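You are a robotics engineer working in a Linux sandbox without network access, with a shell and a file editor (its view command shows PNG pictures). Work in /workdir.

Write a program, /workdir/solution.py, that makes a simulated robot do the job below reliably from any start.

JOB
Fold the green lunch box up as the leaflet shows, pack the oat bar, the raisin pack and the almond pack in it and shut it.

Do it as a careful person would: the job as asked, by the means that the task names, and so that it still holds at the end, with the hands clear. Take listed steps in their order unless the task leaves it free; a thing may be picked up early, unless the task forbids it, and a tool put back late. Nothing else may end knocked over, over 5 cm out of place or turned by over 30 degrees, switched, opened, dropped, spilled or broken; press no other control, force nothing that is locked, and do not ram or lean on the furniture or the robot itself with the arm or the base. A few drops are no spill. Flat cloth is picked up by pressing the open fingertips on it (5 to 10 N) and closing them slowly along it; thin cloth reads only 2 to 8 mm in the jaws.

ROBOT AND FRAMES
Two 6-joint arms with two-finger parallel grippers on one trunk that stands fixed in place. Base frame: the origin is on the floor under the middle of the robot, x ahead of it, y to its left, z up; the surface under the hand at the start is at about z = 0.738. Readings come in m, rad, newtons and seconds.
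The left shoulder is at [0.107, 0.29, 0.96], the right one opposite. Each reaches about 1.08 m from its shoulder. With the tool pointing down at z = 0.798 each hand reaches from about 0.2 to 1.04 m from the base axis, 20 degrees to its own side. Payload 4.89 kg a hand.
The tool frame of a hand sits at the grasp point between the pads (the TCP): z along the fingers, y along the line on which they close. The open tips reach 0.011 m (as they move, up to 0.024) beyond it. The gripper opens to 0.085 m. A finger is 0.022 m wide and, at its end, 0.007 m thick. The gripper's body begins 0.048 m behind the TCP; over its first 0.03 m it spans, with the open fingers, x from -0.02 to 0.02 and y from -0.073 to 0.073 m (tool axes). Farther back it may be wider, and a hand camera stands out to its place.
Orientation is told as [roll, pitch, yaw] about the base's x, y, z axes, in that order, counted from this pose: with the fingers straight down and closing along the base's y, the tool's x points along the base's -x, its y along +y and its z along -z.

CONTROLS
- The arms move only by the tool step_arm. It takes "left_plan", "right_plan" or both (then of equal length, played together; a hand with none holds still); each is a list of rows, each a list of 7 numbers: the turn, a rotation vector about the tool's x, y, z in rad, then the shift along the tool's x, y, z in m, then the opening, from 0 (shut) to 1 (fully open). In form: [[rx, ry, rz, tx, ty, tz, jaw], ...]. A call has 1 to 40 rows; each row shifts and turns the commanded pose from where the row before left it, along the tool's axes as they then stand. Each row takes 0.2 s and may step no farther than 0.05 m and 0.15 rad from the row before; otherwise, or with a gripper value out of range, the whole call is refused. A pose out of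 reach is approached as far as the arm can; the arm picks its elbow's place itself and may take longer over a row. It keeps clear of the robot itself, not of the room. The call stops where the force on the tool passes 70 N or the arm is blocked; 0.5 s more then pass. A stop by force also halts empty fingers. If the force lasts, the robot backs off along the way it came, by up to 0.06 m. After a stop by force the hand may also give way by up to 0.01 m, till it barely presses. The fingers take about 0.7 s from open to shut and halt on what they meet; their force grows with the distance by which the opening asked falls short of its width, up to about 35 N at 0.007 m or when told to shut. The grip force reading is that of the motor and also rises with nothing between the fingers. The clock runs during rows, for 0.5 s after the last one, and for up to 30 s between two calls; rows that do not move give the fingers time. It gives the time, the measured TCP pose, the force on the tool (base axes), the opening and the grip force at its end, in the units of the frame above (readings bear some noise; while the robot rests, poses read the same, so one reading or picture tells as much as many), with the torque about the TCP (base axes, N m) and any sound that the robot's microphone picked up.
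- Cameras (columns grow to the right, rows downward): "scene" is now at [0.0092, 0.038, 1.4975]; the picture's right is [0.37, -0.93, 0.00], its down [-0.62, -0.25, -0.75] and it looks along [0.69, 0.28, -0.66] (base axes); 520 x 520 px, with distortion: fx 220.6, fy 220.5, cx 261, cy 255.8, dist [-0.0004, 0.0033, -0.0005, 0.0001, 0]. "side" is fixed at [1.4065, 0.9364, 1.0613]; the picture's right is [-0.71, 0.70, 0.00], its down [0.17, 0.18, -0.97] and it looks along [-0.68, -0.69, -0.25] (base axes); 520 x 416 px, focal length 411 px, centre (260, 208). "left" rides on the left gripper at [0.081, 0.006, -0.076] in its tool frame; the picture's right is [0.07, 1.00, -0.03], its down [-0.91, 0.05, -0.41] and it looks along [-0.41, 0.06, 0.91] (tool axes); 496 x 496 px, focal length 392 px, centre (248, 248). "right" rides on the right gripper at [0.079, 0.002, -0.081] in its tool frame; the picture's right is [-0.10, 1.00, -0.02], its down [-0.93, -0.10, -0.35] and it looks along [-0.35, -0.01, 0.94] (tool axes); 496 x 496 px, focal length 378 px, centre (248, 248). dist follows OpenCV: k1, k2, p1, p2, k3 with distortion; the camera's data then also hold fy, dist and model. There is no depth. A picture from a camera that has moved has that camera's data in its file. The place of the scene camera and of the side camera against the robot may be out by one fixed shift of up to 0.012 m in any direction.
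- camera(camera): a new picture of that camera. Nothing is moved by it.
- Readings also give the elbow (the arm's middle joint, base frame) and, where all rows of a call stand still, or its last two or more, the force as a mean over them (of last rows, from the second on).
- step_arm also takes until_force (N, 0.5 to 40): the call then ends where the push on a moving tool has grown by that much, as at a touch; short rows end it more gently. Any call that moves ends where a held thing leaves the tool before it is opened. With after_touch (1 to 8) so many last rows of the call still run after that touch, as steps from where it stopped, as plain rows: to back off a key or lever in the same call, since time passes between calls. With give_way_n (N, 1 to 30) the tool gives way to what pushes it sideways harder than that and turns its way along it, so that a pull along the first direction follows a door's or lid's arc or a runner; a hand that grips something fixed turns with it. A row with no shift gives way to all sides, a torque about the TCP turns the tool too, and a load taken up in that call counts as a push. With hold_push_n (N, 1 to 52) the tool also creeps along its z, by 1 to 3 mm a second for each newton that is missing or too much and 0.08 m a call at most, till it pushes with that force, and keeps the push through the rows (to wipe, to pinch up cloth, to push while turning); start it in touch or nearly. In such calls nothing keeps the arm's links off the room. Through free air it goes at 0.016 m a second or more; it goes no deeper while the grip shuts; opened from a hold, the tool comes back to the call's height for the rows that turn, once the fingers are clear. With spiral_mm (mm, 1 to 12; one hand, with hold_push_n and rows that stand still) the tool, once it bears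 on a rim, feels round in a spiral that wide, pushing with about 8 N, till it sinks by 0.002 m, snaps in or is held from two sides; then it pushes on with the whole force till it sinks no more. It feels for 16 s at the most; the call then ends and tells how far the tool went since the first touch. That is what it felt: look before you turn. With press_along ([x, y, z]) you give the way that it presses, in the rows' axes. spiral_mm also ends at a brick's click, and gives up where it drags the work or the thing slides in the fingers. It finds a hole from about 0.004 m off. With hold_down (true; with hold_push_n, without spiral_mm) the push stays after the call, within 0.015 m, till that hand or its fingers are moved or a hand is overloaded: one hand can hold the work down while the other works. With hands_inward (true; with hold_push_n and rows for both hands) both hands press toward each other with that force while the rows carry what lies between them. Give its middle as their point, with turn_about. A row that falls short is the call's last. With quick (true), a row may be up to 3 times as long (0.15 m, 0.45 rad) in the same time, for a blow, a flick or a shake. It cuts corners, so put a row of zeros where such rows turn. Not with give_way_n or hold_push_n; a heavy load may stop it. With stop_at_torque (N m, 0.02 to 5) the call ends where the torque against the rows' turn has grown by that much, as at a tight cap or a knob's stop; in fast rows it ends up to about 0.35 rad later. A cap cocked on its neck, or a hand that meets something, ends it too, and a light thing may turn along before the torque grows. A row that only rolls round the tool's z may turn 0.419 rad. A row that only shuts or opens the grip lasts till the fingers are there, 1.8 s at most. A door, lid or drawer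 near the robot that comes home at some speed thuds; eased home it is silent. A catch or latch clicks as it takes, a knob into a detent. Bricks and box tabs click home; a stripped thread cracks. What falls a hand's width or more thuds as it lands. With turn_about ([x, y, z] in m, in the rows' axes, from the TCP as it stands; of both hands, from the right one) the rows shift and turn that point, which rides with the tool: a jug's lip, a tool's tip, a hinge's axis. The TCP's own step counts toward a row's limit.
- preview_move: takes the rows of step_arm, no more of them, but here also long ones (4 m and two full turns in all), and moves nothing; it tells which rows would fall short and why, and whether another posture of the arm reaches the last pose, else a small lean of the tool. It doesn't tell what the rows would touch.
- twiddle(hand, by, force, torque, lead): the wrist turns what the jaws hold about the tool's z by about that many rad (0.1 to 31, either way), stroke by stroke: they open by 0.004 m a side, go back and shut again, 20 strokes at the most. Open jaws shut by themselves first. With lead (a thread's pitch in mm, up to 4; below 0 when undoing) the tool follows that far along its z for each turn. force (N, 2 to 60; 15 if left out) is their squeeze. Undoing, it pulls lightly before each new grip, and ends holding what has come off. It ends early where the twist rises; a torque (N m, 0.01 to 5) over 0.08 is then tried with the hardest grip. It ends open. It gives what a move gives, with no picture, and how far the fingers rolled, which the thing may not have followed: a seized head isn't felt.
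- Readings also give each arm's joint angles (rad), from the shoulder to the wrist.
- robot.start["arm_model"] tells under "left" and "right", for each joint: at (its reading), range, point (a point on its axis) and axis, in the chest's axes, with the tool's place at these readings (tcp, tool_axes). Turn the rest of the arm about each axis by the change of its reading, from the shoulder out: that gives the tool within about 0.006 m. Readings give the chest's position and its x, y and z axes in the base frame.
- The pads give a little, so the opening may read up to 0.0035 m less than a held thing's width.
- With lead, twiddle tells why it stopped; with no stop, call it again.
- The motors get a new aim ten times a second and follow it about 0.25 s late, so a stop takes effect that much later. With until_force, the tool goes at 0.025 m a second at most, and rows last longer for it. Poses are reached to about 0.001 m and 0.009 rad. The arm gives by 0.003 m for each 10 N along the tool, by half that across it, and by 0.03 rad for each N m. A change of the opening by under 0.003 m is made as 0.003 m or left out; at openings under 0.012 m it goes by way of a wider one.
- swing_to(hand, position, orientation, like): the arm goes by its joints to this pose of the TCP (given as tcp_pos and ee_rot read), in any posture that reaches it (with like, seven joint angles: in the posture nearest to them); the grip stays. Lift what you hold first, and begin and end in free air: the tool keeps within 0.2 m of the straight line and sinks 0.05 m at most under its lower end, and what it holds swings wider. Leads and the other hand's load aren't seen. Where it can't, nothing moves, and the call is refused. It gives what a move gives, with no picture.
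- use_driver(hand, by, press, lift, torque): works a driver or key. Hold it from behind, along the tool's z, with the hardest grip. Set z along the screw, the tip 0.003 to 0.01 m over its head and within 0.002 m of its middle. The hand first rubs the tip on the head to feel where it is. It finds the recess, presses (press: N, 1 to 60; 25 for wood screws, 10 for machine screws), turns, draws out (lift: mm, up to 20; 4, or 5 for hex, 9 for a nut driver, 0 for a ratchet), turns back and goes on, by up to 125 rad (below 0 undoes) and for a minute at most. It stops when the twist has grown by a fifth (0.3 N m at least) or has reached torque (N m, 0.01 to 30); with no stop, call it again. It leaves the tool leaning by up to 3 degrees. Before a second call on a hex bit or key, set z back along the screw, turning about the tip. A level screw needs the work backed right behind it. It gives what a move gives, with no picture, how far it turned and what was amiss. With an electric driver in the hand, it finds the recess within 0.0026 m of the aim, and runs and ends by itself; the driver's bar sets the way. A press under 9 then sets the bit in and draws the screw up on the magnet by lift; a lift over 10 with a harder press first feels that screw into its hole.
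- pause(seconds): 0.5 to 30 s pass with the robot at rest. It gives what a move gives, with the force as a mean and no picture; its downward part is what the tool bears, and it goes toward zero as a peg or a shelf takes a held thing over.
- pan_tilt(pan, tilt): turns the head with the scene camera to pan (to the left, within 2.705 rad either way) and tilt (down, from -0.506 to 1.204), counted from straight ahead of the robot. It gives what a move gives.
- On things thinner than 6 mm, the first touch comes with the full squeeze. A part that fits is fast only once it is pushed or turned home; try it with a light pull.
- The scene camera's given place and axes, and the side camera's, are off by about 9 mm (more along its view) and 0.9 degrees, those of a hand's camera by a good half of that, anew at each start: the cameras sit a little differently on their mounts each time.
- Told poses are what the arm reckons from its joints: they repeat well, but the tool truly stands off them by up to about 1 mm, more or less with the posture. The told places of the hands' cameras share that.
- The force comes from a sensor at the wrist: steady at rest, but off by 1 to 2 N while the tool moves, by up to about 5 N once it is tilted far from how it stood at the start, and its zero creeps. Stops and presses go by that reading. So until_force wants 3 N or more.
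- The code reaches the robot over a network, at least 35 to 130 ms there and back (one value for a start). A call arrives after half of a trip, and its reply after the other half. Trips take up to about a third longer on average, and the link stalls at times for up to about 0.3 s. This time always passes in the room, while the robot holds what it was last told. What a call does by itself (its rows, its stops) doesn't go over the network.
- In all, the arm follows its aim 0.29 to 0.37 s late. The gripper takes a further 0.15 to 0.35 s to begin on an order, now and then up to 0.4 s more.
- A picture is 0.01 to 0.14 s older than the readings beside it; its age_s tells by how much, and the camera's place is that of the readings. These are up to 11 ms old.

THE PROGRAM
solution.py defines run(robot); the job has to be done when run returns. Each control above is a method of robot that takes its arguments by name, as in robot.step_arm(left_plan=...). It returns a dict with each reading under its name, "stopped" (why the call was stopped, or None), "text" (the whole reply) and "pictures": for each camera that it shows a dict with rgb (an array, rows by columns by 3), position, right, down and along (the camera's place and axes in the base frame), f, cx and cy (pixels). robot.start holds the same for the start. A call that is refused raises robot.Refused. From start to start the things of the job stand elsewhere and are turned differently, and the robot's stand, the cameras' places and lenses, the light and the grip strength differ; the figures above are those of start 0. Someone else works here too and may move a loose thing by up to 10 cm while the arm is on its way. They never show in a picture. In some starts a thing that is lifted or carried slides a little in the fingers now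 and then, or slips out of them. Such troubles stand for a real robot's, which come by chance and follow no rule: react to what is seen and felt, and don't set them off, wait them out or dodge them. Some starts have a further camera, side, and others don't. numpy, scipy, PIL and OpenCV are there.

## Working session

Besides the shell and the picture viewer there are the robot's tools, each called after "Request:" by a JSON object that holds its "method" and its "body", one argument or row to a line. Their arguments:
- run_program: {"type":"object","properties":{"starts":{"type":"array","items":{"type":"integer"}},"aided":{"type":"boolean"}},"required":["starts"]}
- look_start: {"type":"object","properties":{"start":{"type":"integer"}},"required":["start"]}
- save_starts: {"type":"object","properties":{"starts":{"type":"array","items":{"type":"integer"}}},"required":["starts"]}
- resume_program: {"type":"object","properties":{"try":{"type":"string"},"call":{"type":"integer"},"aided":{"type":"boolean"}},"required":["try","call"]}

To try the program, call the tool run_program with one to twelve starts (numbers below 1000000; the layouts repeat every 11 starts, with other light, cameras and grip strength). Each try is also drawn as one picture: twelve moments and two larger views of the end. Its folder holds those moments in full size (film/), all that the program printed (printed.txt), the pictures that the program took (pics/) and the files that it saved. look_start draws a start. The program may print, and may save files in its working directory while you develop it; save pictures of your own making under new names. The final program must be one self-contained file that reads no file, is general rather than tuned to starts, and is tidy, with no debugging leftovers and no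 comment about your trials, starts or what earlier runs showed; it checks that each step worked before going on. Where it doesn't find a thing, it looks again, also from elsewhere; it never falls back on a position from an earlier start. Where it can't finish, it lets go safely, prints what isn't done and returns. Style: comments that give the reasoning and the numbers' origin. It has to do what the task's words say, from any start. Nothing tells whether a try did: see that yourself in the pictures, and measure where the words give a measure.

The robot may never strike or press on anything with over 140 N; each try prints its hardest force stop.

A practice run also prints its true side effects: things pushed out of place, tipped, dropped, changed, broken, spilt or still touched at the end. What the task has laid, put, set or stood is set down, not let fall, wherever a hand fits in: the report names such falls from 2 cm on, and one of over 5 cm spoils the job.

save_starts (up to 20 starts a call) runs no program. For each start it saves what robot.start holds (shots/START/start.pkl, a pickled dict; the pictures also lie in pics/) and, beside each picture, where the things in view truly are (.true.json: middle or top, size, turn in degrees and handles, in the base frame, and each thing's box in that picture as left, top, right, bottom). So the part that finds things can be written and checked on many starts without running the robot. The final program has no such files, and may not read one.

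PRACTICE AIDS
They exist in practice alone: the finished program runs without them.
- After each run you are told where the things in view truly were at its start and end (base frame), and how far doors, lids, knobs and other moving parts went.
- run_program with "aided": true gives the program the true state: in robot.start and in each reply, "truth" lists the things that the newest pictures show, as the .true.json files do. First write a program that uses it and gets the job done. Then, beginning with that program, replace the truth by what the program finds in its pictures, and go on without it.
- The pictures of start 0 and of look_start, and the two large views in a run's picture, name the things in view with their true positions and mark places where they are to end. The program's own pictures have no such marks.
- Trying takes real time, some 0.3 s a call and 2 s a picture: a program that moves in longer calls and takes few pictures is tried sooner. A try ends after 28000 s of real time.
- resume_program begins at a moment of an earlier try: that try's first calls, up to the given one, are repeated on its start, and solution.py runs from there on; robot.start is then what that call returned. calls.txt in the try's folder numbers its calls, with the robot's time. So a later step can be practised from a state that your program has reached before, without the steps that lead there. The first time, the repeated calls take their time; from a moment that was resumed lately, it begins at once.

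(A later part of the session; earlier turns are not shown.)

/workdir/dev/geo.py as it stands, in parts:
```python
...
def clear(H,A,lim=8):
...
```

View /tmp/o.png

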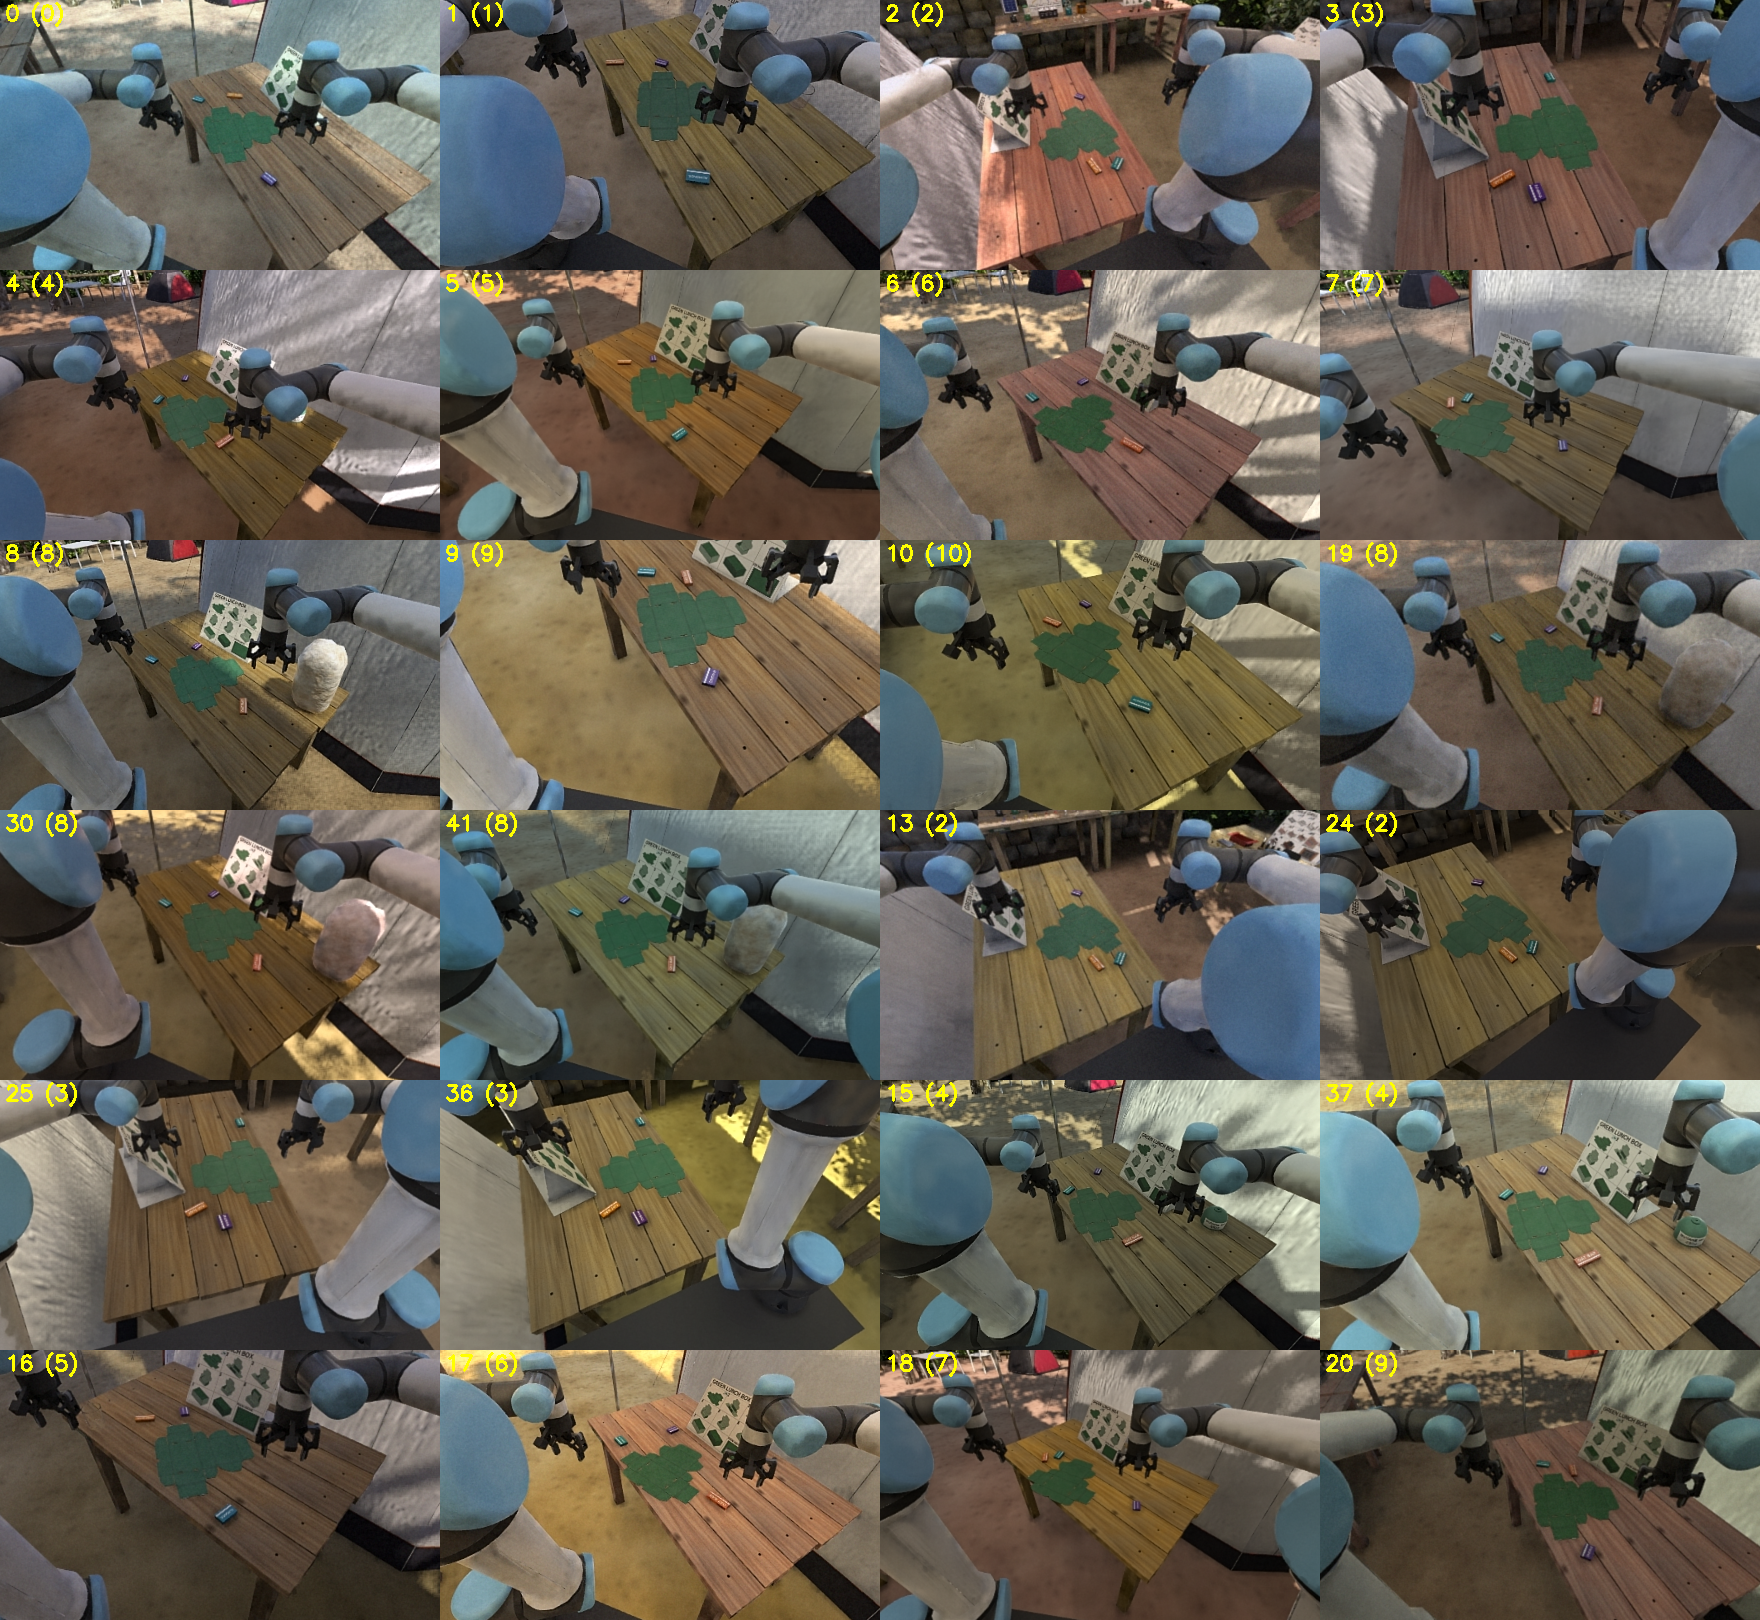

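```bash
cd /workdir
python3 - <<'E'
import pickle
d=pickle.load(open('/workdir/shots/0/start.pkl','rb'))
print(d['arm_model']['left']['range'],d['arm_model']['left']['point'][0]); print({k:v for k,v in d['pictures']['left'].items() if k!='rgb'})
E
R=$(ls -d runs/034*start1 | head -1); ls $R $R/pics; cat $R/pics/$(ls $R/pics | grep json | tail -1) | head -c 600; df -h . | tail -1; du -sh runs; cat dev/exp_tray.py dev/exp_tuck.py; cat dev/geo.py | head -40
```

```text
[[-2.96706, 2.96706], [-1.65806, 1.95477], [0.0, 0.0], [0.03491, 2.86234], [-1.15192, 4.76475], [-2.96706, 2.96706], [-3.05433, 3.05433]] [0.06, 0.42, 0.0]
{'position': array([0.3954, 0.435 , 1.0586]), 'right': array([-0.0671,  0.9973,  0.0314]), 'down': array([0.911 , 0.0484, 0.4097]), 'along': array([ 0.407 ,  0.056 , -0.9117]), 'f': 392.1, 'cx': 248.0, 'cy': 248.0, 'age_s': 0.022}
runs/034_start1:
calls.txt
film
film.png
pics
printed.txt
solution.py
survey.pkl

runs/034_start1/pics:
000_left.json
000_left.png
000_right.json
000_right.png
000_scene.json
000_scene.png
000_side.json
000_side.png
006_left.json
006_left.png
008_left.json
008_left.png
011_left.json
011_left.png
013_left.json
013_left.png
017_right.json
017_right.png
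019_right.json
019_right.png
021_right.json
021_right.png
024_right.json
024_right.png
{"position": [0.3994, -0.0705, 1.2769], "right": [-0.0002, 1.0, 0.0], "down": [0.9759, 0.0002, 0.2184], "along": [0.2184, -0.0, -0.9759], "f": 453.2, "cx": 248.0, "cy": 248.0, "age_s": 0.034}/dev/vda        252G  2.0G   80G   3% /
243M	runs
def run(robot):
    x=X(robot); x.box(); h='left'
    press(x,'right',25,140,-15,25,-90,F=35,side=(0,6)); x.box()
    N=['back wall','lid','tuck flap','left back ear']
    raise_edge(x,h,(-20,213.6),90,[-1,0,0],49.4,N,end=10)
    unpress(x,'right'); x.box()
    press(x,'right',112,-22,-10,50,-90,F=25); x.box()
    P=sweeper(x,(-20,54),90,[-1,0,0],lambda a:np.interp(a,[5,25],[203,194]),([20,45,60,120],[10,20,20,0]),jaw=.8)
    x.go(left=[P(5.5,10)]); sweep(x,h,P,[5.5,152],N,da=3)
    dwell(x,10); sweep(x,h,P,[152,65],N,da=4); up(x,h,260); x.cam('scene'); push_back(x,h,-1,60,156,30); x.state('back')
    unpress(x,'right'); x.box()
    x.go(left=tip(x,[-100,-100,250],[0,0,-1],[-1,0,0],jaw=.7))
    press(x,'right',25,10,-20,28,-90,F=35,side=(0,-6)); x.box()
    N=['front wall','left front ear']
    raise_edge(x,h,(-24,-54),-90,[-1,0,0],54.4,N)
    P=sweeper(x,(-35,-54),-90,[-1,0,0],53,([60,150],[20,30]),jaw=.5)
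    x.go(left=[P(22,8)]); sweep(x,h,P,[22,156],N); dwell(x,30); sweep(x,h,P,[156,60],N); up(x,h,130); x.cam('scene','side'); x.state('front')
    x.box(); x.go(left=(x.W([-170,-40,120]),None,0))
    fold_ear(x,h,-1,1); fold_ear(x,h,-1,-1); x.cam('scene'); x.state()
    unpress(x,'right'); x.go(right=(x.W([170,-40,120]),None,0)); x.state()
    pinch(x,'left',-1); x.box(); h='right'; x.state()
    fold_ear(x,h,1,1); fold_ear(x,h,1,-1); x.go(right=(x.W([200,-40,150]),None,0)); unpinch(x,'left',-1); x.cam('scene'); x.state(); x.box()
    press(x,'left',-20,5,-125,16,-90,F=30,side=(3,0)); x.box(); side_up(x,'right',1); unpress(x,'left'); x.go(left=(x.W([-200,-40,150]),None,0)); x.state(); x.box()
    press(x,'right',20,5,-55,16,-90,F=30,side=(-3,0)); x.box(); side_up(x,'left',-1); unpress(x,'right'); x.state(); x.box()
    pinch(x,'right',1); x.box(); push_back(x,'left',-1,55,96); roll(x,'left',-1); x.cam('scene','left')
def run(robot):
    x=X(robot); x.cam('scene'); x.box(); x.jaw['left']=0
    unpinch(x,'left',-1); sidepinch(x,'left',-1); fold_wing(x,'right',1); unside(x,'left',-1); x.box()
    x.go(right=(x.W([200,-80,170]),None)); sidepinch(x,'right',1); fold_wing(x,'left',-1,wait=3); fold_flap(x,'left',-1); unside(x,'right',1); x.box(); x.cam('scene'); x.state()
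    wallhold(x,'right',1); x.state()
    tuck(x,'left',-1); unpress(x,'right'); x.cam('scene','side','left'); x.state('shut'); dwell(x,30); x.cam('scene'); x.state()
import numpy as np,sys
sys.path.insert(0,'/workdir/dev')
from xlib import *
from scipy.spatial import cKDTree
import cv2
def mir(p): return [(-a,b) for a,b in p]
def sym(p): return p+mir(p)[::-1]
ear=[(87.6,57),(135,57),(138,63),(138,91),(113,106),(87.6,107)]
PAN={'floor':(None,None,None,sym([(90.7,-54),(90.7,54)])),
 'fw':('floor',(0,-54),(-1,0),sym([(87.6,-54),(87.6,-108.5)])),'bw':('floor',(0,54),(1,0),sym([(87.6,54),(87.6,109)])),
 'l':('bw',(0,109),(1,0),sym([(80,109),(80,213.6)])),'tf':('l',(0,213.6),(1,0),sym([(75,213.6),(75,246),(70,257),(58,263)]))}
for n,s in(('r',1),('l',-1)):
    m=lambda p:[(s*a,b) for a,b in p]
    PAN[n+'be']=('bw',(s*87.6,0),(0,-s),m(ear)); PAN[n+'fe']=('fw',(s*87.6,0),(0,-s),m([(a,-b) for a,b in ear]))
    PAN[n+'ow']=('floor',(s*90.7,0),(0,-s),m([(90.7,-55.5),(146,-55.5),(146,55.5),(90.7,55.5)]))
    PAN[n+'wt']=(n+'ow',(s*146,0),(0,-s),m([(146,-52),(152.5,-52),(152.5,52),(146,52)]))
    PAN[n+'iw']=(n+'wt',(s*152.5,0),(0,-s),m([(152.5,-51.5),(206.5,-48),(206.5,48),(152.5,51.5)]))
    PAN[n+'lw']=('l',(s*79.8,0),(0,-s),m([(80,111),(101,121),(110,131),(123,150),(125.5,158),(125.5,190),(80,207)]))
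def pts(poly,d=1.5):
    P=np.array(poly,'f'); g=[(a,b) for a in np.arange(P[:,0].min(),P[:,0].max()+.1,d) for b in np.arange(P[:,1].min(),P[:,1].max()+.1,d) if cv2.pointPolygonTest(P,(float(a),float(b)),False)>=0]
    return np.c_[np.array(g),np.full(len(g),1.4)]
PTS={n:pts(v[3]) for n,v in PAN.items()}
def place(n,P,A):
    P=np.array(P,float)
    while PAN[n][0]:
        par,pv,ax,_=PAN[n]; pv=np.r_[pv,1.4]; P=(P-pv)@rot(np.r_[ax,0],rad(A.get(n,0))).T+pv; n=par
    return P
def slab(poly,hx,d=2.5):
    P=np.array(poly,float); e=np.vstack([np.linspace(a,b,int(np.linalg.norm(b-a)/d)+2) for a,b in zip(P,np.roll(P,1,0))])
    o=[np.c_[np.full(len(e),x),e] for x in np.linspace(-hx,hx,int(2*hx/d)+2)]
    f=pts(poly,d*1.5)[:,:2]; o+=[np.c_[np.full(len(f),x),f] for x in(-hx,hx)]
    return np.vstack(o)
_G={}
def grip(jaw):
    "points (x,y,z from tip plane); returns fingertip part, rest"
    if jaw not in _G:
        w=jaw*42.6; re=reach(jaw); th=.8*(1-jaw); L=138.4+re
        dy,ds=30.6+31.5*np.cos(th)+3.76*np.sin(th),L-(54.9+31.5*np.sin(th)-3.76*np.cos(th))
        t=slab([(w,0),(w+7,0),(w+13,5),(w+15,30),(w,37)],11)
        r=[slab([(w+15,30),(w+31,47),(w+30,56),(w+2,48)],13.5),slab([(w+2,38),(w+13,38),(19,L-61),(7,L-61)],19.5),slab([(w+31,47),(dy+8,ds-3),(dy+3,ds+8),(30,L-48),(w+20,54)],13.5)]
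```

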